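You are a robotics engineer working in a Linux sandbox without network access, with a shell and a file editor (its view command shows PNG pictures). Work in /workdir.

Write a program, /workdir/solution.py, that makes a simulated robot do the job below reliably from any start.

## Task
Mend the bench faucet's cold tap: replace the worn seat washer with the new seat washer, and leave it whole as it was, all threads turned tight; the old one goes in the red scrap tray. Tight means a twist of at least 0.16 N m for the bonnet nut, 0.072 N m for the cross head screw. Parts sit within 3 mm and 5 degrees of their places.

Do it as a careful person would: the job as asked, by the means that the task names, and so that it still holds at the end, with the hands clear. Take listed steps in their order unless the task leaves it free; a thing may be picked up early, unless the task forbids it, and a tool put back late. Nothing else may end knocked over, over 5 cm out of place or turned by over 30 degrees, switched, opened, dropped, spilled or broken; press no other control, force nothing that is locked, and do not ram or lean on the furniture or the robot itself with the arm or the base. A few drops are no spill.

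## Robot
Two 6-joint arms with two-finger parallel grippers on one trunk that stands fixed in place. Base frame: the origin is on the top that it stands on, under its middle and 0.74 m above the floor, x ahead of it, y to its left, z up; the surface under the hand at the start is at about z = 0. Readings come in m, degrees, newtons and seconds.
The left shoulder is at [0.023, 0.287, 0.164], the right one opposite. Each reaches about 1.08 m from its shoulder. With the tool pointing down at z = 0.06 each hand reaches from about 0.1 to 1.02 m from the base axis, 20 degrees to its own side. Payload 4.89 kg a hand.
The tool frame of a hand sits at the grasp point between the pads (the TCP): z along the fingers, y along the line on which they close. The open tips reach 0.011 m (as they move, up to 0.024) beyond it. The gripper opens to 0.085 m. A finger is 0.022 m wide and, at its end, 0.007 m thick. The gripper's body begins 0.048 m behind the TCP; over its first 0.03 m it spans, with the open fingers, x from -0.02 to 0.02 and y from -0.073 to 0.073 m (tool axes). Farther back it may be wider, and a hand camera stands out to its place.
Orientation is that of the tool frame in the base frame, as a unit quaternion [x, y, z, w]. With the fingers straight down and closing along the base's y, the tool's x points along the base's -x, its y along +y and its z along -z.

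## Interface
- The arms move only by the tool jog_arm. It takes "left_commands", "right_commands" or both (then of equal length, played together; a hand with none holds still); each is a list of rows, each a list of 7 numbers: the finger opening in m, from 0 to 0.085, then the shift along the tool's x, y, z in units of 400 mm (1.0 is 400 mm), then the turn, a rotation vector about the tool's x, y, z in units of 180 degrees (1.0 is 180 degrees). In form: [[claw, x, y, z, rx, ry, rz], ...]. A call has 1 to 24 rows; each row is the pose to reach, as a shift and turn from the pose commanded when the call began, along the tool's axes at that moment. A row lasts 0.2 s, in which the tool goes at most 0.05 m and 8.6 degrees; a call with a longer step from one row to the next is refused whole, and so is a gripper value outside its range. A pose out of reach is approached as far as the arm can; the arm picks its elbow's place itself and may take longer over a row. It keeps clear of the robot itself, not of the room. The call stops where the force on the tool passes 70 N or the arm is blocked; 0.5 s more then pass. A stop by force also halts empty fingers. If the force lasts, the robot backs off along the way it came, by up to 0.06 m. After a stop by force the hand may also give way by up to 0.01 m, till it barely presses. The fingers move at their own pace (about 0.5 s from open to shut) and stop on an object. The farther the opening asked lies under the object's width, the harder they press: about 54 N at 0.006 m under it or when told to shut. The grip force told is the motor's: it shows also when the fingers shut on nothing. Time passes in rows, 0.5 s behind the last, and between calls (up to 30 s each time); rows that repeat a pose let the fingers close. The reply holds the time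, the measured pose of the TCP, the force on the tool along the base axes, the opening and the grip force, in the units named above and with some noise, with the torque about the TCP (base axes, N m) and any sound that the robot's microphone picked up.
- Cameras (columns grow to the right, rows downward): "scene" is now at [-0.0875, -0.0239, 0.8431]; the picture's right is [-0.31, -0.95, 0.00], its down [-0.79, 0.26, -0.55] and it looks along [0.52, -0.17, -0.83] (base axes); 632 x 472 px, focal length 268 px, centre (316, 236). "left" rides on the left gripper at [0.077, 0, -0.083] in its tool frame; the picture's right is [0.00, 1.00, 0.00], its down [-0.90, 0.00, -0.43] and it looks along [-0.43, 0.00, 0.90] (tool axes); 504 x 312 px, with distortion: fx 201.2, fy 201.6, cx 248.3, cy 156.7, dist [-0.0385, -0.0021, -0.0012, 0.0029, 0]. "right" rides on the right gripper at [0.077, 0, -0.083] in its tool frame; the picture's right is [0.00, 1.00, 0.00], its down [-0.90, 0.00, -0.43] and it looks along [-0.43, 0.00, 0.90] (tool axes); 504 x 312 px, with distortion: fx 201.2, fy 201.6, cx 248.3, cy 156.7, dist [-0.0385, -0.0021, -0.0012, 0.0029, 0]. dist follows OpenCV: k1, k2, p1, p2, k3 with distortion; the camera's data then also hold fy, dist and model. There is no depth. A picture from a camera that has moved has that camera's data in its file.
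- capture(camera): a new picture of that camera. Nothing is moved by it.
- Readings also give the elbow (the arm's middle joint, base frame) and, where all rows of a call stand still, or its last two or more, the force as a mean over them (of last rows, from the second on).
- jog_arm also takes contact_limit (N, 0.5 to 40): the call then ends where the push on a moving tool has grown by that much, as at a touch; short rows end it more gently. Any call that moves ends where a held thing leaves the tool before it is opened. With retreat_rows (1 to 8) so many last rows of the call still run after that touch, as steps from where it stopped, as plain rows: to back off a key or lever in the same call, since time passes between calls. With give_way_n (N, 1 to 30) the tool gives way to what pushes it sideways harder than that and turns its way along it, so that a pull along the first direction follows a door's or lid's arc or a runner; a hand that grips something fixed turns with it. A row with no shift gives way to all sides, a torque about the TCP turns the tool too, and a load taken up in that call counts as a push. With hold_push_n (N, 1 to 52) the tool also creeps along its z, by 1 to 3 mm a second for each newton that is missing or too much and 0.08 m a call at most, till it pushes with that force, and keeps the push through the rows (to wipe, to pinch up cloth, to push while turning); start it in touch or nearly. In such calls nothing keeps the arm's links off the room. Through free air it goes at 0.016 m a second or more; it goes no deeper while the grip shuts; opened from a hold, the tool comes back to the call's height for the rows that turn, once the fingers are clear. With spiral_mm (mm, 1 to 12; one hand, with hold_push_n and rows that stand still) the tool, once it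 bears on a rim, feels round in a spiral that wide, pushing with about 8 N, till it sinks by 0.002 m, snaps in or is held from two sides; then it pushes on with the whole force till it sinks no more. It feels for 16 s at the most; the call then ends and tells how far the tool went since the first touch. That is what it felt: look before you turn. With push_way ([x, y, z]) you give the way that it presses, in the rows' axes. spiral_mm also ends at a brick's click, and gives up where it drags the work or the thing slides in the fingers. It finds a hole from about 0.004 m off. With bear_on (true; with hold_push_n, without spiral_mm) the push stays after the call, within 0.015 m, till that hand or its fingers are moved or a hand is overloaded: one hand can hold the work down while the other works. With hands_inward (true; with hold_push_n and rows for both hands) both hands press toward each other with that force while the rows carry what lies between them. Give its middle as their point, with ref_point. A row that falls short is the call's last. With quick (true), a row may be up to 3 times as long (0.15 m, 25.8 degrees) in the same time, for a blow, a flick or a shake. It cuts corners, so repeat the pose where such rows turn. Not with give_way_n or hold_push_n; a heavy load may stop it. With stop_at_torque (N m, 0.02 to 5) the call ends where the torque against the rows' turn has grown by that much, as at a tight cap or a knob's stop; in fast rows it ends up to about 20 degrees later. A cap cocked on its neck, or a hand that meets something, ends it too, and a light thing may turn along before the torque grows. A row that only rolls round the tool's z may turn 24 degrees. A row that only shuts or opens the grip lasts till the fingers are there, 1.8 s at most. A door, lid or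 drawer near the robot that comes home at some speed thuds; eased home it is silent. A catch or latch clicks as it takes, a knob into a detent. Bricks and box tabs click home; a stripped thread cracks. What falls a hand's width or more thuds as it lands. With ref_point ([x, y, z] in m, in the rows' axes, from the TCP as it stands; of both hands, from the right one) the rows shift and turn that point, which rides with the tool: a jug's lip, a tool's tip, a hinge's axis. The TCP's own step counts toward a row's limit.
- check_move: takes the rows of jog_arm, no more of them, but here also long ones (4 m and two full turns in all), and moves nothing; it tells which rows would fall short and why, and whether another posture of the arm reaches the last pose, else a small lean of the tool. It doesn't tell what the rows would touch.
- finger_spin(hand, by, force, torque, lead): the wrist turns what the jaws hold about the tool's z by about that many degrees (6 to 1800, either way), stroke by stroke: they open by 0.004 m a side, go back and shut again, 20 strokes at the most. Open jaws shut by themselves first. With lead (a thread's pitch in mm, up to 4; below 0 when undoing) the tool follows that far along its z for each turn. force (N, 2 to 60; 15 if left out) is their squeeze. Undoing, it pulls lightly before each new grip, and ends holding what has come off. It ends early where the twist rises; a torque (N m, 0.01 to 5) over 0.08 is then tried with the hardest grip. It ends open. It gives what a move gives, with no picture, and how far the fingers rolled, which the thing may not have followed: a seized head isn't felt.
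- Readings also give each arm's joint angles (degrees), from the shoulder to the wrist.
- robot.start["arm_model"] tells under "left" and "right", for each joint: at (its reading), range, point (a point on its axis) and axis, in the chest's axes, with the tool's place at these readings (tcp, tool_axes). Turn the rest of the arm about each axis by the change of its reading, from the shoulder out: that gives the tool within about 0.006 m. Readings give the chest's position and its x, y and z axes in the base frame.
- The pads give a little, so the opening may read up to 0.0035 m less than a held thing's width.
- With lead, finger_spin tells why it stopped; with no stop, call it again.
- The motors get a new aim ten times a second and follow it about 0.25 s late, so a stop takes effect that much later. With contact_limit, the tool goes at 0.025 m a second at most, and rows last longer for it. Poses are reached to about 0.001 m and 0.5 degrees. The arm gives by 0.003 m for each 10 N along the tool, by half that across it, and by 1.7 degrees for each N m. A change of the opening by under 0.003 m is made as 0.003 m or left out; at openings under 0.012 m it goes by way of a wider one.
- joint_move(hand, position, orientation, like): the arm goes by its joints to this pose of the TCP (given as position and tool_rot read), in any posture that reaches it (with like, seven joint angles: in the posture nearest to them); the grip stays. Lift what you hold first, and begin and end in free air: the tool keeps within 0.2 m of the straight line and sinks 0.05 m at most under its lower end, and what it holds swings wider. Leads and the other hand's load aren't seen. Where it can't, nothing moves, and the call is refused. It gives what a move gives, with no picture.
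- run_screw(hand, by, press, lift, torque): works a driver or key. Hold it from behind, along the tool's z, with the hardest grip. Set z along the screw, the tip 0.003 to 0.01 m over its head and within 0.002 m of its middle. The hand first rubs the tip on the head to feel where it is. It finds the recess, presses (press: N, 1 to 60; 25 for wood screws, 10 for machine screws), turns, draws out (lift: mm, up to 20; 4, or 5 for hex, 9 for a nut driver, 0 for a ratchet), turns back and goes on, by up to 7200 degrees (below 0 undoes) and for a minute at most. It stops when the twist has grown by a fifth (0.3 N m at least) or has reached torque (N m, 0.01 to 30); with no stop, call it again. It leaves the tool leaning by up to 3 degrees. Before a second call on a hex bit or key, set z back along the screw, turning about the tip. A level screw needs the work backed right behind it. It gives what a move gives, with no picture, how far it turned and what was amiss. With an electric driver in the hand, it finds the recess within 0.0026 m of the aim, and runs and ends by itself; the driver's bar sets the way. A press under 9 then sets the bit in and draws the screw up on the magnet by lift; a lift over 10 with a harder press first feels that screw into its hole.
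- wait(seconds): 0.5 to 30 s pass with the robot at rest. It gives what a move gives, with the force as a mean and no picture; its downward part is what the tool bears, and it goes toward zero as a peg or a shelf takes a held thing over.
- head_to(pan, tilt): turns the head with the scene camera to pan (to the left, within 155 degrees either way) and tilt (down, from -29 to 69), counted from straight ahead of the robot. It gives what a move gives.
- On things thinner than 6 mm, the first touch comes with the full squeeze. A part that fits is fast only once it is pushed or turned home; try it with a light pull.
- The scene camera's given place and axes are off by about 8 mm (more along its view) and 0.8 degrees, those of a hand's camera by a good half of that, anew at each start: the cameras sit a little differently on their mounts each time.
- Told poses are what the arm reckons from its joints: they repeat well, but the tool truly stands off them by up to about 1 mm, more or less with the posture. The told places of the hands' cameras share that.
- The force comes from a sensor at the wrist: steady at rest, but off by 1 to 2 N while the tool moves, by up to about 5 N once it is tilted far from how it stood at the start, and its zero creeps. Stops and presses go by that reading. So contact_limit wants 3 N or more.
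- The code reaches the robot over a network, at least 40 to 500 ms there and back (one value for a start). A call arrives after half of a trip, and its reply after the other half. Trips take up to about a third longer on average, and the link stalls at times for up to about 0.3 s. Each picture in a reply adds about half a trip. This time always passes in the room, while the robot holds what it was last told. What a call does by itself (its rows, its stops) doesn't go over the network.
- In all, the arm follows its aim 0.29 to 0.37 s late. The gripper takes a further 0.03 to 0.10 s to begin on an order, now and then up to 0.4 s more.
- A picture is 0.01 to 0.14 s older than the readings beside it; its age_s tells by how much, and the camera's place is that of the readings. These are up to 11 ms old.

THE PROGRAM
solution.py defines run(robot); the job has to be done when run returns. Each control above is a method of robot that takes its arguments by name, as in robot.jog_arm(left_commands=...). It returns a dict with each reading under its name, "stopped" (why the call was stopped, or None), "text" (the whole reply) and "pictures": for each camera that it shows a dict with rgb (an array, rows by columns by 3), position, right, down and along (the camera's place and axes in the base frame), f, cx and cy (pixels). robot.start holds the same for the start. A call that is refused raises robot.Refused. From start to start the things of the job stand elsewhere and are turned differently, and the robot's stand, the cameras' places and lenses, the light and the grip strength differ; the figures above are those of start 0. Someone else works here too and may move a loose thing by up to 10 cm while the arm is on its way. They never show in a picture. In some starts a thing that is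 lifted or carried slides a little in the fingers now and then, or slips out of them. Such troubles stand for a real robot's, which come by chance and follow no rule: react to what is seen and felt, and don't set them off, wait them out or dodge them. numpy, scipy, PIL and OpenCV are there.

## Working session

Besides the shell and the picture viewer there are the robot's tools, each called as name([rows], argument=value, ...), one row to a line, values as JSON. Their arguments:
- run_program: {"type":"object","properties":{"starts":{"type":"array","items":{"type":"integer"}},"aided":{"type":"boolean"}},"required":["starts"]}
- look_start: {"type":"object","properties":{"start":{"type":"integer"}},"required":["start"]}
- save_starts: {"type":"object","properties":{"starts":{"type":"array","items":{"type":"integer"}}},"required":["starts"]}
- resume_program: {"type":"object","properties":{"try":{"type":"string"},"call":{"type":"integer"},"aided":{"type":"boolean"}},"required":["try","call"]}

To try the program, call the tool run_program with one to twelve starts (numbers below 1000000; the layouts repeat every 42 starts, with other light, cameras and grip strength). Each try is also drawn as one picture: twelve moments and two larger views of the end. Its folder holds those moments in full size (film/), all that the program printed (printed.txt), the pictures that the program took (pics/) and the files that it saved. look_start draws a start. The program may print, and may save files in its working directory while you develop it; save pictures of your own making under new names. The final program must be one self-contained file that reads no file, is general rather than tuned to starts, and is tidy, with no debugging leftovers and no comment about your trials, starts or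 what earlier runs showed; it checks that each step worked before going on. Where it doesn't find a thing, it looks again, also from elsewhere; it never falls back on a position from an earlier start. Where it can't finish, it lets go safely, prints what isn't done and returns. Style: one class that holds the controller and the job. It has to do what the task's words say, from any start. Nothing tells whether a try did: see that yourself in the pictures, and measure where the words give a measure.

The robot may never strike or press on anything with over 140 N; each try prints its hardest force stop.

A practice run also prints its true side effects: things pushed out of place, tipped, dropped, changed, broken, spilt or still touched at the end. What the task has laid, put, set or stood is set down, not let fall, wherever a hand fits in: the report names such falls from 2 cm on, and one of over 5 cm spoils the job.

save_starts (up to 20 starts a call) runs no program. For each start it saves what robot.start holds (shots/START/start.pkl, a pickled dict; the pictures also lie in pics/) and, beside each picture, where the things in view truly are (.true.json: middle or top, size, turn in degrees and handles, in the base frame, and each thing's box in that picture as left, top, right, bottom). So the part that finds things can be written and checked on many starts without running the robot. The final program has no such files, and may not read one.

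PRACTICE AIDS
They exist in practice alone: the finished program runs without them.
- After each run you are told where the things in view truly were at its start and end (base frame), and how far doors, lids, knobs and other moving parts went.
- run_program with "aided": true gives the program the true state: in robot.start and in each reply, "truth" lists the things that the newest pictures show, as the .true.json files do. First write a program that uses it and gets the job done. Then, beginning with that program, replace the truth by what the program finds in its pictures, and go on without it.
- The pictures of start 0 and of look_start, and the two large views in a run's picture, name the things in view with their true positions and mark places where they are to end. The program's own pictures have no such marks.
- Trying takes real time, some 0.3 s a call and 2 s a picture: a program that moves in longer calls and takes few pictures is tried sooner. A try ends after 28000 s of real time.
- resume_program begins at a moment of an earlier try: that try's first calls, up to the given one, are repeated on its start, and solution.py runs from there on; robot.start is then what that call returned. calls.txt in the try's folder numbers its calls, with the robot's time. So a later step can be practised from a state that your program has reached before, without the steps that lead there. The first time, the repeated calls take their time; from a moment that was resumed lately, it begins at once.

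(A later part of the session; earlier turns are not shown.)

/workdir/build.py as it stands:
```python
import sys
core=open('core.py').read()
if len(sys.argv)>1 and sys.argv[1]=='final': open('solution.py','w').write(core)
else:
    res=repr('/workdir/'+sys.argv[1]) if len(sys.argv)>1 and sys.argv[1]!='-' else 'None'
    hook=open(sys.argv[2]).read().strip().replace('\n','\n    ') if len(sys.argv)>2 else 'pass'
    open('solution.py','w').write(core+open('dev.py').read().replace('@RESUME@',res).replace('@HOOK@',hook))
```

```bash
cd /workdir && ls && wc -l core.py dev.py build.py && sed -n 1,420p core.py
```

```text
build.py
cap.py
core.py
data.py
dev.py
edit.py
geo.py
hook1.py
hook2.py
hook3.py
hook4.py
hook5.py
hook6.py
hook7.py
hook_data.py
hook_drop.py
hook_reach.py
hook_slip.py
layouts.pkl
lib0.py
mont.py
offline.py
old
pics
probe_reach.py
proto.py
reach.py
replay.py
runs
shots
solution.py
start0
t1.py
t2.py
t3.py
t4.py
tab.py
v
why.py
 1371 core.py
  115 dev.py
    7 build.py
 1493 total
"""Replaces the seat washer of the bench faucet's cold tap.

A pose is (x, y, z, yaw, lean): the TCP in the base frame in metres, then the turn about the
vertical and the lean about the closing line in degrees. At yaw 0 and lean 0 the fingers point
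down and close along y; a positive lean tips the hand so that its camera is on top.
"""
from collections import namedtuple
from contextlib import suppress
from itertools import chain, cycle, islice, product

import cv2
import numpy as np
from scipy import ndimage
from scipy.optimize import least_squares
from scipy.spatial import cKDTree
from scipy.spatial.transform import Rotation

UP = np.array([0.0, 0.0, 1.0])
SIDE = {"left": 1, "right": -1}
OTHER = {"left": "right", "right": "left"}
OPEN = 0.085
FINGER_REACH = 0.0245
FINGER_HALF_WIDTH = 0.011
GIVE = 1 / 2700  # metres that the arm yields along the tool for each newton
WRIST_RANGE = 163
MARGIN = 0.025  # distance that the arm keeps from the room where it can
LEAST_MARGIN = 0.01

# Balls (x, y, z, radius) that cover the wrist, the gripper's body and its camera, in tool axes.
HAND_BALLS = [(0, 0, z, 0.04) for z in (-0.262, -0.22, -0.18, -0.14, -0.1)] + [
    (0, 0.045, -0.065, 0.02), (0, -0.045, -0.065, 0.02), (0.077, 0, -0.09, 0.022)]
FINGER_ROOM = 0.06  # radius about the TCP that the open fingers sweep
LOOKOUT = {"left": (0.34, 0.25, 0.40, 0, 12), "right": (0.34, -0.25, 0.40, 0, 12)}
LOOKOUT_SHIFTS = [(-0.04, -0.2), (0, 0), (0.06, -0.05), (0.02, -0.4), (-0.06, 0), (0.12, -0.25)]  # ahead, outward
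REST = {"left": (0.49, 0.287, 0.78, 0, -60), "right": (0.40, -0.72, 0.40, -45, 0)}

# width: across the grip; span: the gaps that the fingers may read there; grip: opening asked to hold it;
# foot: height of its underside when fitted; hang: TCP over its underside; sight: height over its underside
# of the middle of what a picture shows; pull: the most force that may draw it off;
# looks: the masks of a plan view that may show it.
Part = namedtuple("Part", "name width length span grip foot hang sight pull looks", defaults=[()])
CAP = Part("blue cap", 0.022, 0.014, (0.02, 0.0235), 0.015, 0.137, 0.029, 0.007, 46, ("blue",))
HANDLE = Part("handle", 0.040, 0.048, (0.0365, 0.042), 0.0, 0.092, 0.039, 0.042, 22, ("odd",))
NUT = Part("bonnet nut", 0.028, 0.026, (0.0272, 0.033), 0.0, 0.086, 0.0325, 0.013, 10, ("brass", "odd"))
CARTRIDGE = Part("cartridge", 0.021, 0.041, (0.018, 0.0225), 0.0, 0.093, 0.0275, 0.015, 55, ("pale",))
WORN_WASHER = Part("worn washer", 0.014, 0.011, (0.0108, 0.0127), 0.007, 0.090, 0.0278, 0.006, 28)
NEW_WASHER = WORN_WASHER._replace(name="new washer")
DRIVER = Part("screwdriver", 0.026, 0.137, (0.024, 0.031), 0.0, 0.017, 0.107, 0.088, 10)

# Counted from a part's fitted height, clear: where it is free of the tap; slack: where it is surely in.
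# sink: how far under its rim it is once in; shove: force to get it in, with the grip; push: force to get
# it home, with the fingertips; top: height that these meet, opened by spread.
Fit = namedtuple("Fit", "clear slack sink shove push top spread")
FITS = {
    NEW_WASHER: Fit(0.012, 0.0010, 0.0018, 14, 25, 0.0998, 0.0),
    CARTRIDGE: Fit(0.017, 0.0028, 0.0045, 0, 47, 0.1335, 0.0),
    NUT: Fit(0.057, 0.0160, None, 0, 0, 0.1120, 0.018),
    HANDLE: Fit(0.051, 0.0120, None, 0, 20, 0.1395, 0.018),
    CAP: Fit(0.014, 0.0010, 0.0015, 25, 47, 0.1495, 0.0),
}

CAP_HEIGHT = 0.145
TAP_SPACING = 0.102
FAUCET_TOP = 0.155
BOARD_TOP = 0.009
STAND_TOP = 0.059
BENCH = ((0.3, 0), (0.3, 0.8), 0.001)  # middle, half size and cell of a plan view of the whole bench
TRAY_SIZE = (0.10, 0.14)
TRAY_RIM = 0.022
HANDLE_TOP = 0.140
SCREW_TIGHT = 0.138  # height of the driver's tip in the tight screw
SCREW_TRAVEL = 0.005
SCREW_PITCH = 0.0008
SCREW_TWIST = 0.18
NUT_PITCH = 0.0015
NUT_TWIST = 0.38

Blob = namedtuple("Blob", "centre short long angle fill")
# Where a loose part rests, the heading of its outline, and the points of the board beside it.
Place = namedtuple("Place", "foot angle board", defaults=[None, np.zeros((0, 3))])


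class OutOfReach(RuntimeError):
    """The arm came to rest short of its aim."""


class Missed(RuntimeError):
    """The fingers didn't get hold of a part on the tap."""


class Dropped(RuntimeError):
    """A part has slipped out of the fingers."""

    def __init__(self, part):
        super().__init__(f"the {part.name} has slipped out of the fingers")
        self.part = part


def unit(degrees):
    """Level unit vectors of these headings."""
    angle = np.radians(degrees)
    return np.stack([np.cos(angle), np.sin(angle), 0 * angle], -1)


def frame(pose):
    """Tool axes (as columns) of a pose or of an array of poses."""
    pose = np.asarray(pose, float)
    lean = np.radians(pose[..., 4:5])
    y = unit(pose[..., 3] + 90)
    z = -np.sin(lean) * unit(pose[..., 3]) - np.cos(lean) * UP
    return np.stack([np.cross(y, z), y, z], -1)


def pose_at(place, height, yaw, lean=0.0):
    return np.array([place[0], place[1], height, yaw, lean], float)


def shifted(pose, up=0.0, turn=0.0, back=0.0):
    """The pose raised, turned about the vertical, or drawn back along the fingers."""
    return pose + [*(up * UP - back * frame(pose)[:, 2]), turn, 0]


def distance(a, b):
    """Level distance between places."""
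    return np.linalg.norm(np.asarray(a)[..., :2] - np.asarray(b)[..., :2], axis=-1)


class FaucetMender:
    """Controller and job: one hand works at a time while the other rests out of its way."""

    def __init__(self, robot):
        self.robot = robot
        self.readings = robot.start
        chest = np.array(robot.start["chest position"])
        self.base = {h: chest + robot.start["arm_model"][h]["point"][0] for h in SIDE}
        self.hand = self.worker = "left"
        self.gap = {hand: OPEN for hand in SIDE}
        self.pose = self.aim = self.held = None
        self.tint, self.camera_error, self.first_pictures = {}, {}, {}
        self.tap = self.tap_yaw = self.tray = self.driver = self.driver_yaw = None
        self.wall, self.room = np.inf, cKDTree(np.zeros((1, 3)))
        self.free = self.off_mat = None
        self.axis_touches = []
        self.loose, self.parked, self.fitted_yaw = {}, {}, {}
        self.dropped = []
        self.lookout_shifts = cycle(LOOKOUT_SHIFTS)
        self.tip = np.array([0.0, 0.0, DRIVER.hang])
        self.todo = [
            ("survey the bench", "survey", ()),
            ("lay the new washer ready", "lay_ready", (NEW_WASHER,)),
            ("find the cold tap's axis", "find_axis", ()),
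            ("take off the cap", "take_off", (CAP,)),
            ("undo the screw and take off the handle", "take_off_handle", ()),
            ("take off the bonnet nut", "take_off_nut", ()),
            ("pull the cartridge", "take_off", (CARTRIDGE,)),
            ("take out the worn washer", "take_off_worn_washer", ()),
            ("put the worn washer in the scrap tray", "scrap_worn_washer", ()),
            ("fit the new washer", "refit", (NEW_WASHER,)),
            ("fit the cartridge", "refit", (CARTRIDGE,)),
            ("fit and tighten the bonnet nut", "refit_nut", ()),
            ("fit the handle", "refit", (HANDLE,)),
            ("tighten the screw", "tighten_screw", ()),
            ("fit the cap", "refit", (CAP,)),
            ("clear the hand", "clear_hand", ()),
        ]

    # ------------------------------------------------------------------ moving

    def reading(self, name, hand=None):
        return np.array(self.readings[f"{hand or self.hand}_{name}"], float)

    def height(self):
        return self.reading("position")[2]

    def measured_axes(self, hand=None):
        return Rotation.from_quat(self.reading("tool_rot", hand)).as_matrix()

    def measured_pose(self, hand=None):
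        """The pose as read, its yaw counted on in the way that the wrist is wound."""
        hand = hand or self.hand
        axes, joints = self.measured_axes(hand), self.reading("joint angles", hand)
        yaw = np.degrees(np.arctan2(-axes[0, 1], axes[1, 1]))
        wound = SIDE[hand] * (joints[-1] - joints[0])
        lean = np.degrees(np.arctan2(-axes[:, 2] @ unit(yaw), -axes[2, 2]))
        return np.array([*self.reading("position", hand), wound + (yaw - wound + 180) % 360 - 180, lean])

    def resync(self, share=1.0):
        """Draws the reckoned command toward the measured pose; right while nothing presses on the tool."""
        pose, axes = self.measured_pose(), self.measured_axes()
        if share < 1:
            pose = self.pose + share * (pose - self.pose)
            turn = Rotation.from_matrix(self.aim[1].T @ axes).as_rotvec()
            axes = self.aim[1] @ Rotation.from_rotvec(share * turn).as_matrix()
        self.pose, self.aim = pose, (pose[:3], axes)

    def control(self, hand):
        self.hand = hand
        self.resync()

    def rows_to(self, poses):
        place, axes = self.aim
        shifts = (poses[:, :3] - place) @ axes / 0.4
        turns = Rotation.from_matrix(axes.T @ frame(poses)).as_rotvec() / np.pi
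        long_way = abs(poses[:, 3] - self.pose[3]) > 180
        turns[long_way] *= 1 - 2 / np.linalg.norm(turns[long_way], axis=1, keepdims=True)
        return np.column_stack([np.full(len(poses), self.gap[self.hand]), shifts, turns])

    def jog(self, rows, **options):
        """Plays rows on the working hand. False if one of the stops asked for ended them."""
        commands = {self.hand + "_commands": np.asarray(rows, float).tolist()}
        self.readings = self.robot.jog_arm(**commands, **options)
        stop = self.readings["stopped"]
        short = "out of reach" in self.readings["text"]
        lost = self.held and not self.grips(self.held)
        if stop or short or lost:
            self.resync()
        if lost:
            part, self.held = self.held, None
            raise Dropped(part)
        if stop and not {"contact_limit", "stop_at_torque"} & set(options):
            raise RuntimeError(f"the {self.hand} arm was stopped: {stop}")
        if short and not stop:
            raise OutOfReach(f"the {self.hand} arm fell short of its aim")
        return not stop

    def follow(self, target, step=0.04, **options):
        """Goes straight from the commanded pose to the target. False if a touch ended it."""
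        change = target - self.pose
        count = int(max(np.linalg.norm(change[:3]) / step, np.hypot(*change[3:]) / 8)) + 1
        path = self.pose + change * np.r_[np.arange(1, count + 1) / count, 1][:, None]
        for poses in np.array_split(path, (len(path) + 20) // 21):
            if not self.jog(self.rows_to(poses), **options):
                return False
            self.pose, self.aim = poses[-1], (poses[-1, :3], frame(poses[-1]))
        return True

    def move(self, target, step=0.04):
        """A straight move that ends in free air, at the target or as near as the robot's own body allows."""
        try:
            self.follow(target, step)
        except OutOfReach:
            if np.linalg.norm(self.pose[:3] - target[:3]) > 0.015:
                raise
        self.resync(0.3)

    def settle(self, target):
        """Moves in free air until the measured place is the target."""
        for _ in range(4):
            self.move(target)
            if np.linalg.norm(self.reading("position") - target[:3]) < 0.0007:
                break

    def feel(self, target, force=4, step=0.004):
        """Goes slowly toward the target until something is touched. True if it got there."""
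        return self.follow(target, step, contact_limit=force)

    def roll(self, turn, up=0.0, pivot=(0, 0, 0), **options):
        """Turns the upright hand about the vertical through a pivot (tool axes). False if a stop ended it."""
        pivot = np.array([pivot[0], pivot[1], 0.0])
        count = int(abs(turn) / np.clip(0.06 / (np.linalg.norm(pivot) + 1e-6), 8, 23)) + 1
        if pivot.any():
            options["ref_point"] = pivot.tolist()
        for steps in np.array_split(np.ones(count), (count + 21) // 22):
            share = np.cumsum(np.r_[steps, 0, 0]) / count
            rows = np.zeros((len(share), 7))
            rows[:, 0], rows[:, 3], rows[:, 6] = self.gap[self.hand], -up / 0.4 * share, -turn / 180 * share
            if not self.jog(rows, **options):
                return False
            place, axes = self.aim
            turned = axes @ Rotation.from_euler("z", -turn * share[-1], degrees=True).as_matrix()
            self.aim = (place + (axes - turned) @ pivot - up * share[-1] * axes[:, 2], turned)
            self.pose = np.array([*self.aim[0], self.pose[3] + turn * share[-1], self.pose[4]])
        return True

    def rise(self, up, step=0.015):
        self.move(shifted(self.pose, up=up), step)

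    def bear(self, force):
        """Presses down with about this force on what the tool stands on; a negative force pulls."""
        self.follow(np.r_[self.pose[:2], self.height() - force * GIVE, self.pose[3:]], step=0.003)

    def relax(self):
        """Takes all strain off a hand that holds something fixed."""
        pose = self.measured_pose()
        self.follow(pose * [1, 1, 1, 1, abs(pose[4]) > 5], step=0.003)

    def touch_down(self, pose, above, below=0.005):
        """Comes down on something from above the pose. Gives how far over the pose it touched."""
        self.settle(shifted(pose, up=above))
        self.feel(shifted(pose, up=-below))
        return self.height() - pose[2]

    def turn_to(self, yaw):
        if abs(yaw - self.pose[3]) > 1:
            self.roll(yaw - self.pose[3])

    def set_fingers(self, gap):
        self.gap[self.hand] = gap
        self.jog([[gap, 0, 0, 0, 0, 0, 0]] * 4)

    def grips(self, part):
        gap = self.reading("finger_gap")
        return max(part.width - 0.006, part.grip + 0.0012) < gap < np.hypot(part.width, part.length) + 0.002

    def holds_round_sides(self, part):
        return self.held is part and part.span[0] < self.reading("finger_gap") < part.span[1]

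    def open_for(self, part, spare=0.015):
        self.held = None
        self.set_fingers(part.width + spare)

    def close_on(self, part):
        self.set_fingers(part.grip)
        self.held = part if self.grips(part) else None
        return self.held is not None

    # ---------------------------------------------------------------- planning

    def heading(self, hand, wrist):
        """Direction of the arm's upright plane for this place of the wrist."""
        out = np.asarray(wrist)[..., :2] - self.base[hand][:2]
        aside = np.arcsin(np.minimum(1, 0.1333 / np.linalg.norm(out, axis=-1)))
        return np.degrees(np.arctan2(out[..., 1], out[..., 0]) + SIDE[hand] * aside)

    def yaws_at(self, place, yaw, period, near=None):
        """The yaws like this one that the wrist allows at a place, those nearest to near first."""
        middle = self.heading(self.hand, place)
        yaws = middle - WRIST_RANGE + (yaw - middle + WRIST_RANGE) % period + np.arange(0, 360, period)
        yaws = yaws[yaws <= middle + WRIST_RANGE]
        return sorted(yaws, key=lambda y: abs(y - (middle if near is None else near)))

    def arm_balls(self, hand, poses):
        """Centres and radii of balls that cover the arm, and how far it is from its own limits."""
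        base, axes = self.base[hand], frame(poses)
        wrist = poses[:, :3] - 0.242 * axes[..., 2]
        heading = self.heading(hand, wrist)
        ahead, inward = unit(heading), unit(heading - 90 * SIDE[hand])
        link = np.cross(axes[..., 2], unit(heading + 90))
        link /= np.linalg.norm(link, axis=1, keepdims=True)
        forearm_end = wrist - 0.0997 * link - 0.1333 * inward
        out, rise = np.sum((forearm_end - base) * ahead, 1), forearm_end[:, 2] - base[2]
        span = np.hypot(out, rise)
        slope = np.arctan2(rise, out) + np.arccos(np.clip((span ** 2 + 0.0268) / (0.85 * span), -1, 1))
        elbow = base + 0.425 * (np.cos(slope)[:, None] * ahead + np.sin(slope)[:, None] * UP)
        upper = [(base + (elbow - base) * k + 0.145 * inward, 0.06) for k in np.linspace(0, 1, 7)]
        lower = [(elbow + k * inward, 0.055) for k in (0.027, 0.087)]
        lower += [(elbow + (forearm_end - elbow) * k, 0.042) for k in np.linspace(0.15, 1, 6)]
        lower += [(forearm_end + k * inward, 0.04) for k in (-0.013, 0.06, 0.13)]
        tool = [(poses[:, :3] + axes @ ball[:3], ball[3]) for ball in HAND_BALLS]
        centres = np.stack([ball[0] for ball in upper + lower + tool], 1)
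        radii = np.array([ball[1] for ball in upper + lower + tool])
        few, last = len(upper), len(tool)
        apart = np.linalg.norm(centres[:, :few, None] - centres[:, None, -last:], axis=-1)
        limits = [(apart - radii[:few, None] - radii[-last:]).min((1, 2)) - 0.003,
                  (distance(centres[:, -last:], base) - radii[-last:]).min(1) - 0.06,
                  0.835 - span, span - 0.14, distance(wrist, base) - 0.13,
                  (WRIST_RANGE + 1 - abs(poses[:, 3] - heading)) * 0.05]
        return centres, radii, np.min(limits, 0)

    def clearance(self, hand, poses):
        """How far the arm stays from the room and from the robot itself in each pose."""
        poses = np.atleast_2d(poses)
        centres, radii, own = self.arm_balls(hand, poses)
        idle, idle_radii, _ = self.arm_balls(OTHER[hand], np.array([REST[OTHER[hand]]], float))
        from_idle = lambda places: (np.linalg.norm(places[..., None, :] - idle[0], axis=-1) - idle_radii).min(-1)
        gaps = [self.room.query(centres, distance_upper_bound=0.2)[0], centres[..., 2],
                self.wall - centres[..., 1], distance(centres, (0, 0)) - 0.045, from_idle(centres)]
        return np.min([own, (np.min(gaps, 0) - radii).min(1), from_idle(poses[:, :3]) - FINGER_ROOM], 0)

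    def clearance_above(self, hand, poses):
        """The least clearance on the way straight down to each pose."""
        return np.min([self.clearance(hand, poses + np.array([0, 0, up, 0, 0])) for up in (0, 0.06, 0.12, 0.19)], 0)

    def reaches(self, corners):
        """Asks the robot whether the working arm gets along these corners and a little below the last."""
        corners = [self.pose, *corners, shifted(corners[-1], up=-0.008)]
        poses = np.concatenate([np.linspace(a, b, 4)[1:] for a, b in zip(corners, corners[1:])])
        return "short" not in self.robot.check_move(**{self.hand + "_commands": self.rows_to(poses).tolist()})["text"]

    def route(self, goal, *onward):
        """Corners of a clear way to the goal, up, across and down, and on from there. None if there is none."""
        level = FAUCET_TOP + 0.03 + (self.held.hang if self.held else FINGER_REACH)
        above = lambda pose: shifted(pose, up=max(0, level - pose[2]))
        drawn_back = shifted(self.pose, back=0.05)
        starts = [[above(self.pose)]] + [[drawn_back, above(drawn_back)]] * int(abs(self.pose[4]) > 14)
        detours = [[pose_at(LOOKOUT[self.hand][:2] + np.array(shift), level + 0.02, (self.pose[3] + goal[3]) / 2)]
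                   for shift in ((0.02, 0), (0.02, -0.2 * SIDE[self.hand]))]
        ways = []
        for start, detour in product(starts[::-1], [[]] + detours):
            corners = [*start, *detour, above(goal), goal, *onward]
            poses = np.concatenate([np.linspace(a, b, 9)[1:] for a, b in zip(corners, corners[1:])])
            ways.append((min(MARGIN, self.clearance(self.hand, poses).min()) - 0.003 * len(detour), corners))
        ways.sort(key=lambda way: -way[0])
        return next((corners for room, corners in ways if room > 0 and self.reaches(corners)), None)

    def travel(self, goal):
        """Goes to a pose in free air over the top of everything on the bench."""
        if distance(goal, self.pose) > 0.015 or abs(goal[4] - self.pose[4]) > 2:
            corners = self.route(goal)
            if not corners:
                raise RuntimeError(f"the {self.hand} arm has no clear way")
            for corner in corners[:-1]:
                if np.abs(corner - self.pose).max() > 0.002 and np.abs(corner - goal).max() > 0:
                    self.move(corner)
        elif abs(goal[4]) < 1:
            self.turn_to(goal[3])
        self.move(goal)

    def hand_over(self):
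        """Puts the working hand to rest and brings the other to its lookout."""
        self.travel(np.array(LOOKOUT[self.hand], float))
        self.move(np.array(REST[self.hand], float))
        self.control(OTHER[self.hand])
        self.move(np.array(LOOKOUT[self.hand], float))

    def use(self, hand):
        if hand != self.hand:
            self.hand_over()
        if hand not in self.camera_error:
            self.calibrate_camera()
```

```bash
cd /workdir && sed -n 420,900p core.py
```

```text
            self.calibrate_camera()

    def room_at(self, place):
        """The worker's least clearance upright over this place on the bench, at any yaw."""
        middle = self.heading(self.worker, place)
        poses = np.array([pose_at(place, 0.022, middle + turn) for turn in range(-150, 151, 50)])
        return self.clearance_above(self.worker, poses).min()

    def is_free(self, place, part, spacing=0.056):
        """Whether the worker has room at this place, so far from other parts and nearly as far from the mat's edges."""
        others = [other.foot for key, other in self.loose.items() if key is not part]
        return (distance(self.free, place).min() < 0.014 and distance(self.off_mat, place).min() > spacing - 0.02
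                and all(distance(place, foot) > spacing for foot in others))

    def free_spots(self):
        """Empty places on the mat where the worker has room: the roomy ones first, by their distance from the tap."""
        spots = sorted(self.free, key=lambda spot: distance(spot, self.tap))
        return (spot for spacing in (0.075, 0.064) for spot in spots if self.is_free(spot, self.held, spacing))

    # ------------------------------------------------------------------ seeing

    def snap(self):
        """A picture from the working hand, with colour layers that are zero on the bench's mat."""
        picture = dict(self.robot.capture(camera=self.hand)["pictures"][self.hand])
        logs = np.log(cv2.GaussianBlur(picture["rgb"].astype(np.float32), (0, 0), 0.7) + 4)
        layers = np.dstack([logs[..., 0] - logs[..., 1], logs[..., 2] - logs[..., 1], logs.mean(2)])
        if self.hand not in self.tint:
            bench = layers[:len(layers) * 3 // 5].reshape(-1, 3)
            greenest = np.median(bench[bench[:, 0] < np.percentile(bench[:, 0], 40)], 0)
            self.tint[self.hand] = np.median(bench[abs(bench - greenest)[:, :2].max(1) < 0.1], 0)
        picture["layers"] = layers - self.tint[self.hand]
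        picture["error"] = self.camera_error.get(self.hand, np.zeros(6))
        return picture

    @staticmethod
    def camera(picture):
        """Place and axes (as rows) of a picture's camera, corrected for how it sits on its mount."""
        axes = np.array([picture["right"], picture["down"], picture["along"]])
        error = picture["error"]
        return picture["position"] + error[:3] @ axes, Rotation.from_rotvec(error[3:]).as_matrix() @ axes

    def project(self, picture, places):
        """Pixels (column, row) of places in the base frame."""
        eye, axes = self.camera(picture)
        seen = (places - eye) @ axes.T
        x, y = np.moveaxis(seen[..., :2] / np.maximum(seen[..., 2:], 1e-3), -1, 0)
        k1, k2, p1, p2, k3 = picture["dist"]
        r2 = np.minimum(x * x + y * y, 3)
        scale = 1 + r2 * (k1 + r2 * (k2 + r2 * k3))
        return np.stack([picture["cx"] + picture["f"] * (x * scale + 2 * p1 * x * y + p2 * (r2 + 2 * x * x)),
                         picture["cy"] + picture["fy"] * (y * scale + p1 * (r2 + 2 * y * y) + 2 * p2 * x * y)], -1)

    def plan_view(self, picture, centre, height, half, cell):
        """The picture redrawn from above on a level plane: the cells' places and masks by colour."""
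        xs, ys = (c + np.arange(-h, h, cell) for c, h in zip(centre, np.broadcast_to(half, 2)))
        places = np.stack(np.broadcast_arrays(xs[:, None], ys, height), -1)
        pixels = self.project(picture, places).astype(np.float32)
        layers = cv2.remap(picture["layers"], pixels, None, cv2.INTER_LINEAR, borderValue=(np.nan,) * 3)
        red, blue, light = np.moveaxis(layers, -1, 0)
        odd = (abs(red) > 0.16) | (abs(blue) > 0.2) | (abs(light + 0.25) > 0.8)
        return {"places": places, "cell": cell, "light": np.nan_to_num(light, nan=-3.0), "brown": red - blue,
                "mat": (abs(red) < 0.12) & (abs(blue) < 0.14) & (abs(light + 0.17) < 0.73),
                "wood": (red - blue > 0.3) & (abs(red - 0.42) < 0.28) & (abs(blue + 0.37) < 0.33) & (light > -0.75),
                "shown": ~np.isnan(light),
                "odd": odd,
                "pale": odd & (light > -0.7),
                "brass": blue < -0.5,
                "blue": blue - red > 0.5,
                "red": (red > 0.65) & (blue > -0.3),
                "yellow": (blue < -0.75) & (red < 0.7)}

    @staticmethod
    def blobs(view, mask, least):
        """The mask's patches that are at least so wide, measured in metres."""
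        found, cell, corner = [], view["cell"], view["places"][0, 0]
        for contour in cv2.findContours(mask.astype(np.uint8), cv2.RETR_EXTERNAL, cv2.CHAIN_APPROX_SIMPLE)[0]:
            outline = np.ascontiguousarray(contour[:, :, ::-1])
            _, (first, second), angle = cv2.minAreaRect(outline)
            if min(first, second) * cell >= least:
                moments = cv2.moments(cv2.convexHull(outline))
                centre = corner + np.array([moments["m10"], moments["m01"], 0]) * cell / moments["m00"]
                found.append(Blob(centre, (min(first, second) + 1) * cell, (max(first, second) + 1) * cell,
                                  angle + 90 * (second > first), cv2.contourArea(outline) / (first * second)))
        return found

    def cap_blobs(self, view, colour):
        return [blob for blob in self.blobs(view, view[colour], 0.016)
                if blob.short < 0.029 and blob.long < 0.04 and blob.fill > 0.6]

    def find_caps(self, picture):
        """The blue and the red cap, known by their size and their distance from each other."""
        view = self.plan_view(picture, (0.33, 0), CAP_HEIGHT, (0.25, 0.55), 0.001)
        pairs = [(blue.centre, red.centre) for blue in self.cap_blobs(view, "blue")
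                 for red in self.cap_blobs(view, "red") if abs(distance(blue.centre, red.centre) - TAP_SPACING) < 0.01]
        return min(pairs, key=lambda pair: abs(distance(*pair) - TAP_SPACING), default=None)

    def find_driver(self, picture, near=(0.33, 0), half=(0.3, 0.75), cell=0.0015):
        """Middle of the driver's yellow handle; what looks yellow on the faucet is a reflection."""
        view = self.plan_view(picture, near, DRIVER.foot + DRIVER.sight, half, cell)
        faucet = self.tap - TAP_SPACING / 2 * unit(self.tap_yaw)
        blobs = [blob for blob in self.blobs(view, view["yellow"], 0.009)
                 if blob.short < 0.045 and blob.long < 0.13 and distance(blob.centre, faucet) > 0.19]
        return max(blobs, key=lambda blob: blob.short * blob.long).centre if blobs else None

    def find_tray(self, picture):
        view = self.plan_view(picture, (0.33, 0), TRAY_RIM, (0.33, 0.8), 0.002)
        misfit = lambda blob: max(abs(blob.short - TRAY_SIZE[0]), abs(blob.long - TRAY_SIZE[1]))
        return min((blob for blob in self.blobs(view, view["red"], 0.07) if misfit(blob) < 0.025 and blob.fill > 0.85),
                   key=misfit, default=None)

    def dark_spots(self, view, size):
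        """Lone dark patches about so wide on mat, wood or tray, darkest first, each with how brown it is."""
        cells = size / view["cell"]
        smooth = ndimage.gaussian_filter(view["light"], cells / 5.6)
        ring = np.round(1.1 * cells * unit(np.arange(0, 360, 22.5))[:, :2]).astype(int)
        around = lambda layer: np.array([np.roll(layer, shift, (0, 1)) for shift in ring])
        contrast = around(smooth).min(0) - smooth
        peaks = (contrast > 0.3) & (contrast == ndimage.maximum_filter(contrast, int(1.5 * cells)))
        peaks &= around(view["wood"] | view["mat"] | view["red"]).mean(0) > 0.7
        for peak in sorted(map(tuple, np.argwhere(peaks)), key=lambda peak: -contrast[peak]):
            dark = view["light"] < smooth[peak] + 0.6 * contrast[peak]
            dark &= distance(view["places"], view["places"][peak]) < 1.1 * size
            for blob in self.blobs(view, dark, 0.5 * size):
                if blob.long < 1.55 * size:
                    yield blob, np.median(view["brown"][dark])

    def stands_alone(self, part, picture, seen):
        """Whether what a picture shows at this point is neither an open finger nor one of the other things."""
        column, row = self.project(picture, seen) - [picture["cx"], picture["cy"]]
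        if row > 0.2 * picture["f"] and abs(column) > 0.35 * picture["f"]:
            return False
        eye = self.camera(picture)[0]
        low, *sight = eye + (seen - eye) * (np.r_[0.01, 0.05:0.15:0.01][:, None] - eye[2]) / (seen[2] - eye[2])
        others = [(place.foot, other.width * (1.3 if other.looks == part.looks else 0.8))
                  for other, place in self.loose.items() if other is not part]
        others += [(self.driver, 0.04), ((0, 0), 0.08)] + [(place, 0.1) for place in self.base.values()]
        return self.room.query(sight)[0].min() > 0.02 and all(distance(low, at) > radius for at, radius in others)

    def find_washer(self, part, picture, near, half, cell, bias):
        """A black washer, on the board or beside it.

        At the board's edge a positive bias favours its lying on the board, a negative one on the mat.
        """
        view = self.plan_view(picture, near, 0.01, half, cell)
        eye = self.camera(picture)[0]
        patches = ndimage.label(ndimage.binary_opening(view["wood"], iterations=round(0.003 / cell)))[0]
        for blob, brown in self.dark_spots(view, part.width):
            if blob.short < 0.0105 or brown > 0.8 or not self.stands_alone(part, picture, blob.centre):
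                continue
            middles = part.sight + np.array([[0], [BOARD_TOP]])
            low, high = eye + (blob.centre - eye) * (middles - eye[2]) / (0.01 - eye[2]) - part.sight * UP
            near = (patches > 0) & (distance(view["places"], low) < 0.045)
            board = view["places"][near]
            if len(board) > 20:
                nearest = patches[near] == patches[near][np.argmin(distance(board, low))]
                hull = cv2.convexHull(board[nearest, :2].astype(np.float32))
                inside = sum(cv2.pointPolygonTest(hull, tuple(place[:2]), True) for place in (low, high))
                if inside + 0.007 + bias > 0:
                    return Place(high)
            return Place(low, board=board[::max(1, len(board) // 1500)])
        return None

    def find_part(self, part, picture, near, half=0.14, cell=0.0005, bias=0.0):
        """The place of a loose part: of the whole, lone patches of its size, the one nearest to near."""
        if not part.looks:
            return self.find_washer(part, picture, near, half, cell, bias)
        view = self.plan_view(picture, near, part.sight, half, cell)
        border = ~ndimage.binary_erosion(view["shown"], iterations=round(0.003 / cell))
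        steps, (least, most) = round(0.002 / cell), sorted([part.width, part.length])
        for colour in part.looks:
            mask = ndimage.binary_opening(ndimage.binary_closing(view[colour], iterations=steps), iterations=steps)
            patches = ndimage.label(mask)[0]
            blobs = [blob for blob in self.blobs(view, ~np.isin(patches, patches[border]) & mask, 0.5 * least)
                     if blob.short < 1.5 * part.width and 0.6 * part.width < blob.long < 1.8 * most
                     and self.stands_alone(part, picture, blob.centre)]
            if blobs:
                blob = min(blobs, key=lambda blob: distance(blob.centre, near))
                return Place(blob.centre * [1, 1, 0], blob.angle)
        return None

    def search_part(self, part, pictures=()):
        self.loose[part] = self.search(lambda picture: self.find_part(part, picture, *BENCH), part.name, pictures)

    def find_stand_hole(self, near):
        view = self.plan_view(self.snap(), near, STAND_TOP, 0.03, 0.0003)
        holes = [blob.centre for blob, _ in self.dark_spots(view, 0.007)]
        return min(holes, key=lambda hole: distance(hole, near), default=None)

    def search(self, find, what, pictures=()):
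        """Looks in these pictures, then from one lookout after another, until find sees the thing."""
        for picture in chain(pictures, map(self.look_out, islice(self.lookout_shifts, len(LOOKOUT_SHIFTS)))):
            found = find(picture)
            if found is not None:
                return found
        raise RuntimeError(f"the {what} is not to be seen")

    def look_out(self, shift):
        lookout = np.array(LOOKOUT[self.hand], float) + [shift[0], shift[1] * SIDE[self.hand], 0, 0, 0]
        if self.route(lookout):
            self.travel(lookout)
        return self.snap()

    def look_round(self, poses):
        self.open_wide()
        pictures = []
        for pose in poses:
            self.travel(pose)
            pictures.append({**self.snap(), "pose": pose})
        return pictures

    def sight_caps(self):
        """Takes the first pictures from all round the tap. Gives each cap seen: picture, 0 if cold or 1 if hot, pixel."""
        yaws = sorted(self.yaws_at(self.tap, self.tap_yaw, 90))
        poses = [pose_at(self.tap, 0.33, yaw) for yaw in yaws[::-1]] + [pose_at(self.tap, 0.23, yaw) for yaw in yaws]
        self.first_pictures[self.hand] = self.look_round(poses)
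        sightings = []
        for picture, (number, colour) in product(self.first_pictures[self.hand], enumerate(("blue", "red"))):
            place = self.tap - number * TAP_SPACING * unit(self.tap_yaw)
            for blob in self.cap_blobs(self.plan_view(picture, place, CAP_HEIGHT, 0.035, 0.0004), colour)[:1]:
                sightings.append((picture, number, self.project(picture, blob.centre)))
        return sightings

    def calibrate_camera(self):
        """Learns from the two caps how the camera sits, and where the taps are."""
        for _ in range(3):
            sightings = self.sight_caps()
            seen = np.bincount([number for _, number, _ in sightings], minlength=2)
            if seen.max() >= 4:
                break
            self.note_taps(*self.search(self.find_caps, "faucet"))
        else:
            raise RuntimeError("the caps are not to be seen from near by")

        def misfit(guess):
            places = np.column_stack([guess[6:].reshape(2, 2), [CAP_HEIGHT] * 2])
            errors = [self.project({**picture, "error": guess[:6]}, places[number]) - pixel
                      for picture, number, pixel in sightings]
            return np.r_[np.ravel(errors) / 0.6, guess[:3] / 0.004, guess[3:6] / 0.007]

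        guess = np.r_[np.zeros(6), self.tap[:2], (self.tap - TAP_SPACING * unit(self.tap_yaw))[:2]]
        fit = least_squares(misfit, guess, x_scale=0.003, loss="soft_l1").x
        self.camera_error[self.hand] = fit[:6]
        if seen.min() >= 2:
            self.note_taps(fit[6:8], fit[8:10])

    def note_taps(self, cold, hot):
        self.tap = np.array([cold[0], cold[1], 0])
        self.tap_yaw = np.degrees(np.arctan2(cold[1] - hot[1], cold[0] - hot[0]))

    def map_room(self, pictures):
        """Finds the side wall and the free mat, and stacks points where things stand."""
        cell = 0.01
        views = [self.plan_view(picture, (0.42, 0.05), 0.0, (0.35, 0.9), cell / 2) for picture in pictures]
        mat, wood, red = (ndimage.binary_opening(np.any([view[colour] for view in views], 0), iterations=2)[::2, ::2]
                          for colour in ("mat", "wood", "red"))
        places = views[0]["places"][::2, ::2]
        self.wall = places[0, mat.sum(0) >= 5, 1].max() + cell
        self.off_mat = places[~mat]
        self.free = places[ndimage.distance_transform_edt(np.pad(mat, 1))[1:-1, 1:-1] * cell > 0.035][::2]
        patches = ndimage.label(wood)[0]
        board = np.isin(patches, patches[wood & (distance(places, self.driver) < 0.06)])
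        low = mat | ndimage.binary_fill_holes(board) | (places[..., 0] < 0.16)
        tall = ndimage.binary_opening(~low & ~red & (places[..., 0] > 0.38), np.ones((7, 7)))
        behind_front = places[..., 0] - np.maximum.accumulate(places[..., 0] * ~tall)
        heights = np.minimum(0.27, 2.7 * np.maximum(cell * (ndimage.distance_transform_edt(~low) - 1), behind_front))
        along, across = ((places - self.tap) @ unit(self.tap_yaw + turn) for turn in (0, 90))
        known = (abs(along + 0.05) < 0.17) & (abs(across) < 0.1) | (distance(places, self.tray.centre) < 0.1)
        heights[known] = 0.02 * ~low[known]
        in_tray = [abs((places - self.tray.centre) @ unit(self.tray.angle + turn)) < size / 2 - 0.008
                   for turn, size in zip((90, 0), TRAY_SIZE)]
        heights[np.all(in_tray, 0)] = 0
        heights[(abs(along + 0.05) < 0.125) & (abs(across) < 0.055)] = 0.06
        spout = [(-0.05 - 0.1 * k, -0.115 * k) for k in np.linspace(0, 1, 17)]
        for a, b in [(0, 0), (-TAP_SPACING, 0)] + spout:
            heights[np.hypot(along - a, across - b) < (0.008 if b else 0.018)] = FAUCET_TOP
        heights[distance(places, self.driver) < 0.018] = FAUCET_TOP
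        tops = (places + heights[..., None] * UP).reshape(-1, 3)
        points = (tops - np.arange(0, 0.27, 0.02)[:, None, None] * UP).reshape(-1, 3)
        self.room = cKDTree(points[points[:, 2] > 0.012])

    # ------------------------------------------------------------ handling parts

    def open_wide(self):
        self.gap[self.hand] = OPEN

    def over_tap(self, part, yaw, up=0.0):
        return pose_at(self.tap, part.foot + part.hang + up, yaw)

    def hover_over_tap(self, yaw):
        self.travel(pose_at(self.tap, FAUCET_TOP + 0.03 + (self.held.hang if self.held else FINGER_REACH), yaw))

    def note_axis(self):
        """Shut on something fixed, the hand is drawn onto the tap's axis along the closing line."""
        self.axis_touches = self.axis_touches[-5:] + [(self.measured_axes()[:2, 1], self.reading("position")[:2])]
        lines = np.array([line for line, _ in self.axis_touches] + list(0.3 * np.eye(2)))
        offsets = [line @ (place - self.tap[:2]) for line, place in self.axis_touches] + [0, 0]
        self.tap = self.tap + [*np.linalg.lstsq(lines, np.array(offsets), rcond=None)[0], 0]

    def grip_at_tap(self, part, yaw):
        self.hover_over_tap(yaw)
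        self.open_for(part)
        self.settle(pose_at(self.tap, FAUCET_TOP + 0.003 + FINGER_REACH, yaw))
        if not self.feel(self.over_tap(part, yaw), force=6):
            raise Missed(f"something is in the way of the fingers at the {part.name}")
        self.settle(self.over_tap(part, yaw))
        if not self.close_on(part) or self.reading("finger_gap") < min(part.width, part.length) - 0.0035:
            self.open_for(part)
            raise Missed(f"the {part.name} is not on the tap")

    def pull_free(self):
        """Draws the held part up off the tap, with no more force than it may take. False if it stays."""
        start, force = self.height(), self.held.pull
        for pull in np.r_[np.arange(28, force, 9), force]:
            self.follow(np.r_[self.pose[:2], start + pull * GIVE, self.pose[3:]], step=0.001)
            if self.height() > start + 0.6 * pull * GIVE and self.reading("force")[2] > -min(12, 0.6 * pull):
                return self.feel(np.r_[self.pose[:2], FAUCET_TOP + self.held.hang, self.pose[3:]], 12)
        self.relax()
        return False

    def set_down(self, pose):
        """Lowers the held part until the bench takes it, and lets go. Gives the pose where it did."""
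        part = self.held
        self.travel(shifted(pose, up=0.025))
        if self.feel(shifted(pose, up=-0.006), step=0.002):
            raise RuntimeError(f"the {part.name} met nothing to stand on")
        pose = self.measured_pose()
        self.open_for(part)
        self.move(shifted(pose, up=0.05), step=0.015)
        return pose

    def note_parked(self, part, pose):
        self.parked[part] = pose_at(pose, part.hang, pose[3])
        self.loose[part] = Place(pose[:3] * [1, 1, 0])

    def park(self):
        """Stands the held part on a free spot of the mat."""
        part = self.held
        self.fitted_yaw.setdefault(part, self.pose[3])
        for spot in self.free_spots():
            pose = pose_at(spot, part.hang, self.yaws_at(spot, self.pose[3], 15, near=self.pose[3])[0])
            if self.route(pose):
                return self.note_parked(part, self.set_down(pose))
        raise RuntimeError(f"there is no room for the {part.name}")

    def pick_up(self, part):
        """Takes a part in the way that it was held before if it still stands where it was put, else afresh."""
        pose = self.parked.pop(part, None)
        if pose is not None:
            self.open_wide()
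            self.travel(shifted(pose, up=0.06))
            seen = self.find_part(part, self.snap(), pose[:2])
            self.loose[part] = seen or self.loose[part]
            if seen and distance(seen.foot, pose) < 0.009:
                self.open_for(part)
                self.settle(shifted(pose, up=0.05))
                if self.feel(pose, force=5):
                    self.settle(pose)
                    self.close_on(part)
                if not self.holds_round_sides(part):
                    self.let_be(part)
        if not self.held:
            self.take_loose(part)
        del self.loose[part]
        self.rise(0.03)

    def lower_onto_tap(self, part, yaw):
        """Lowers the held part, feeling round the axis for the way in. False if there is none.

        A part that stops too high may only have slid in the fingers; setting it on its rim tells which it is.
        """
        fit, seat = FITS[part], self.over_tap(part, yaw)
        self.hover_over_tap(yaw)
        rings = [radius * unit(yaw + turn) for radius in (0.001, 0.002) for turn in np.arange(0, 360, 0.06 / radius)]
        slack = fit.slack
        for trial, shift in enumerate([np.zeros(3)] * 2 + rings):
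            if trial % 6 == 1 and fit.sink:
                slack = self.touch_down(seat + [*(0.005 * unit(yaw + 90)), 0, 0], fit.clear) - fit.sink
                self.move(shifted(self.pose, up=0.006))
            self.touch_down(seat + [*shift, 0, 0], fit.clear)
            if fit.shove:
                self.bear(fit.shove)
                self.bear(2)
            if self.height() - seat[2] < slack:
                return True
            self.move(shifted(self.pose, up=0.006))
        return False

    def put_on_tap(self, part, yaw):
        for _ in range(3):
            if self.lower_onto_tap(part, yaw):
                return
            self.take_afresh(part)
        raise RuntimeError(f"the {part.name} doesn't go into its place")

    def press_home(self, part):
        """Lets go and presses on the part's top with the fingertips. True if it is down as far as it belongs."""
        fit = FITS[part]
        top = pose_at(self.tap, fit.top + FINGER_REACH, self.pose[3])
        self.open_for(part)
        self.move(shifted(top, up=0.014), step=0.015)
        self.set_fingers(fit.spread)
        standing = self.touch_down(top, 0.014)
        for push in (fit.push, 1.25 * fit.push) if fit.push and standing < 0.006 else ():
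            self.follow(shifted(self.pose, up=-push * GIVE - max(0, standing)), step=0.002)
            self.bear(3)
            standing = self.height() - top[2]
            if standing < 0.001:
                break
        self.rise(0.012)
        return -0.0028 < standing < 0.0016

    # ------------------------------------------------------------- loose parts

    @staticmethod
    def pinch(foot, yaws, lean, pad):
        """Poses with the fingertips just over the ground, and a part at this offset along the pads' width."""
        sine, axes = np.sin(np.radians(lean)), frame([(0, 0, 0, yaw, lean) for yaw in yaws])
        tips = foot + (0.0015 + FINGER_HALF_WIDTH * abs(sine) + pad * sine) * UP - pad * axes[..., 0]
        return np.column_stack([tips - FINGER_REACH * axes[..., 2], yaws, np.full(len(yaws), lean)])

    def loose_grips(self, part, failed):
        """Poses that hold a loose part, and their costs: dear are leaning, neighbours and yaws that have failed."""
        foot, angle, board = self.loose[part]
        around = [board, self.room.data[self.room.query_ball_point(foot, 0.06)]]
        around += [place.foot + other.width / 2 * unit(np.arange(0, 360, 30))
                   for other, place in self.loose.items() if other is not part]
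        around = np.concatenate(around) - foot
        yaws = np.arange(-240.0, 241, 10)
        ahead = around @ unit(yaws).T
        across = abs(around @ unit(yaws + 90).T) - max(part.width, part.length) / 2 - 0.016
        askew = 0 if angle is None else 4 * np.sin(np.radians((1 if part is CARTRIDGE else 2) * (yaws - angle))) ** 2
        askew += sum(30 * np.cos(np.radians(yaws - yaw)) ** 4 for yaw in failed)
        poses, costs = [], []
        for lean in (0, 15, -15, 25, -25, 35, 45, 55):
            sine, cosine = np.sin(np.radians(lean)), np.cos(np.radians(lean))
            middle = -np.sign(lean) * min(FINGER_HALF_WIDTH, 0.005 + 0.00012 * abs(lean))
            pads = np.clip(middle + np.array([0, 0.004, -0.004, 0.007, -0.007]), -FINGER_HALF_WIDTH, FINGER_HALF_WIDTH)
            beside = abs(ahead - pads[:, None, None] * cosine) - FINGER_HALF_WIDTH * cosine - 0.008 * abs(sine)
            spare = np.maximum(beside, across).min(1, initial=0.006)
            cost = 100 * abs(pads - middle)[:, None] - 250 * spare + 5 * (spare < 0.0015) + 10 * (spare < -0.002)
            poses.append(self.pinch(foot, yaws, lean, pads[cost.argmin(0), None]))
            costs.append(cost.min(0) + askew + 1.5 * (lean != 0) + abs(lean) / 25)
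        return np.concatenate(poses), np.concatenate(costs)

    def grip_choices(self, part, failed=()):
        """For each hand the grips that its arm has room for, best first; the better hand comes first."""
        poses, costs = self.loose_grips(part, failed)
        change, choices = abs(poses[:, 3:] - self.pose[3:]), []
        helping = 50 if self.is_free(self.loose[part].foot, part) else 4
        for hand in SIDE:
            clearance = self.clearance_above(hand, poses)
            cost = costs + helping * (hand != self.worker) + 2 * (hand != self.hand) - 30 * np.minimum(clearance, 0.07)
            cost += 500 * np.maximum(0, MARGIN - clearance) + change.sum(1) / 300 + (change.max(1) > 3)
            order = [k for k in np.argsort(cost) if clearance[k] > LEAST_MARGIN]
            if order:
                choices.append((cost[order[0]], hand, poses[order]))
        return [choice[1:] for choice in sorted(choices, key=lambda choice: choice[0])]

    def plan_grip(self, part, failed):
        """Changes to the hand that takes a loose part best, and gives the pose."""
        for hand, poses in self.grip_choices(part, failed):
            self.use(hand)
            for pose in poses[:40]:
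                if self.route(shifted(pose, back=0.06), pose):
                    return pose
        raise RuntimeError(f"no hand can reach the {part.name}")

    def grip_loose(self, part):
        """Shuts a hand on a loose part, wherever and however it lies."""
        failed, spare, looks = [], max(0, part.length - part.width) + 0.015, 0
        for _ in range(18):
            pose = self.plan_grip(part, failed)
            self.open_wide()
            self.travel(shifted(pose, back=0.06))
            bias = (0.0, 0.008, -0.008)[len(failed) % 3]
            seen = self.find_part(part, self.snap(), self.loose[part].foot, bias=bias)
            if not seen:
                failed.append(pose[3])
                self.search_part(part)
                continue
            if distance(seen.foot, self.loose[part].foot) > 0.02:
```

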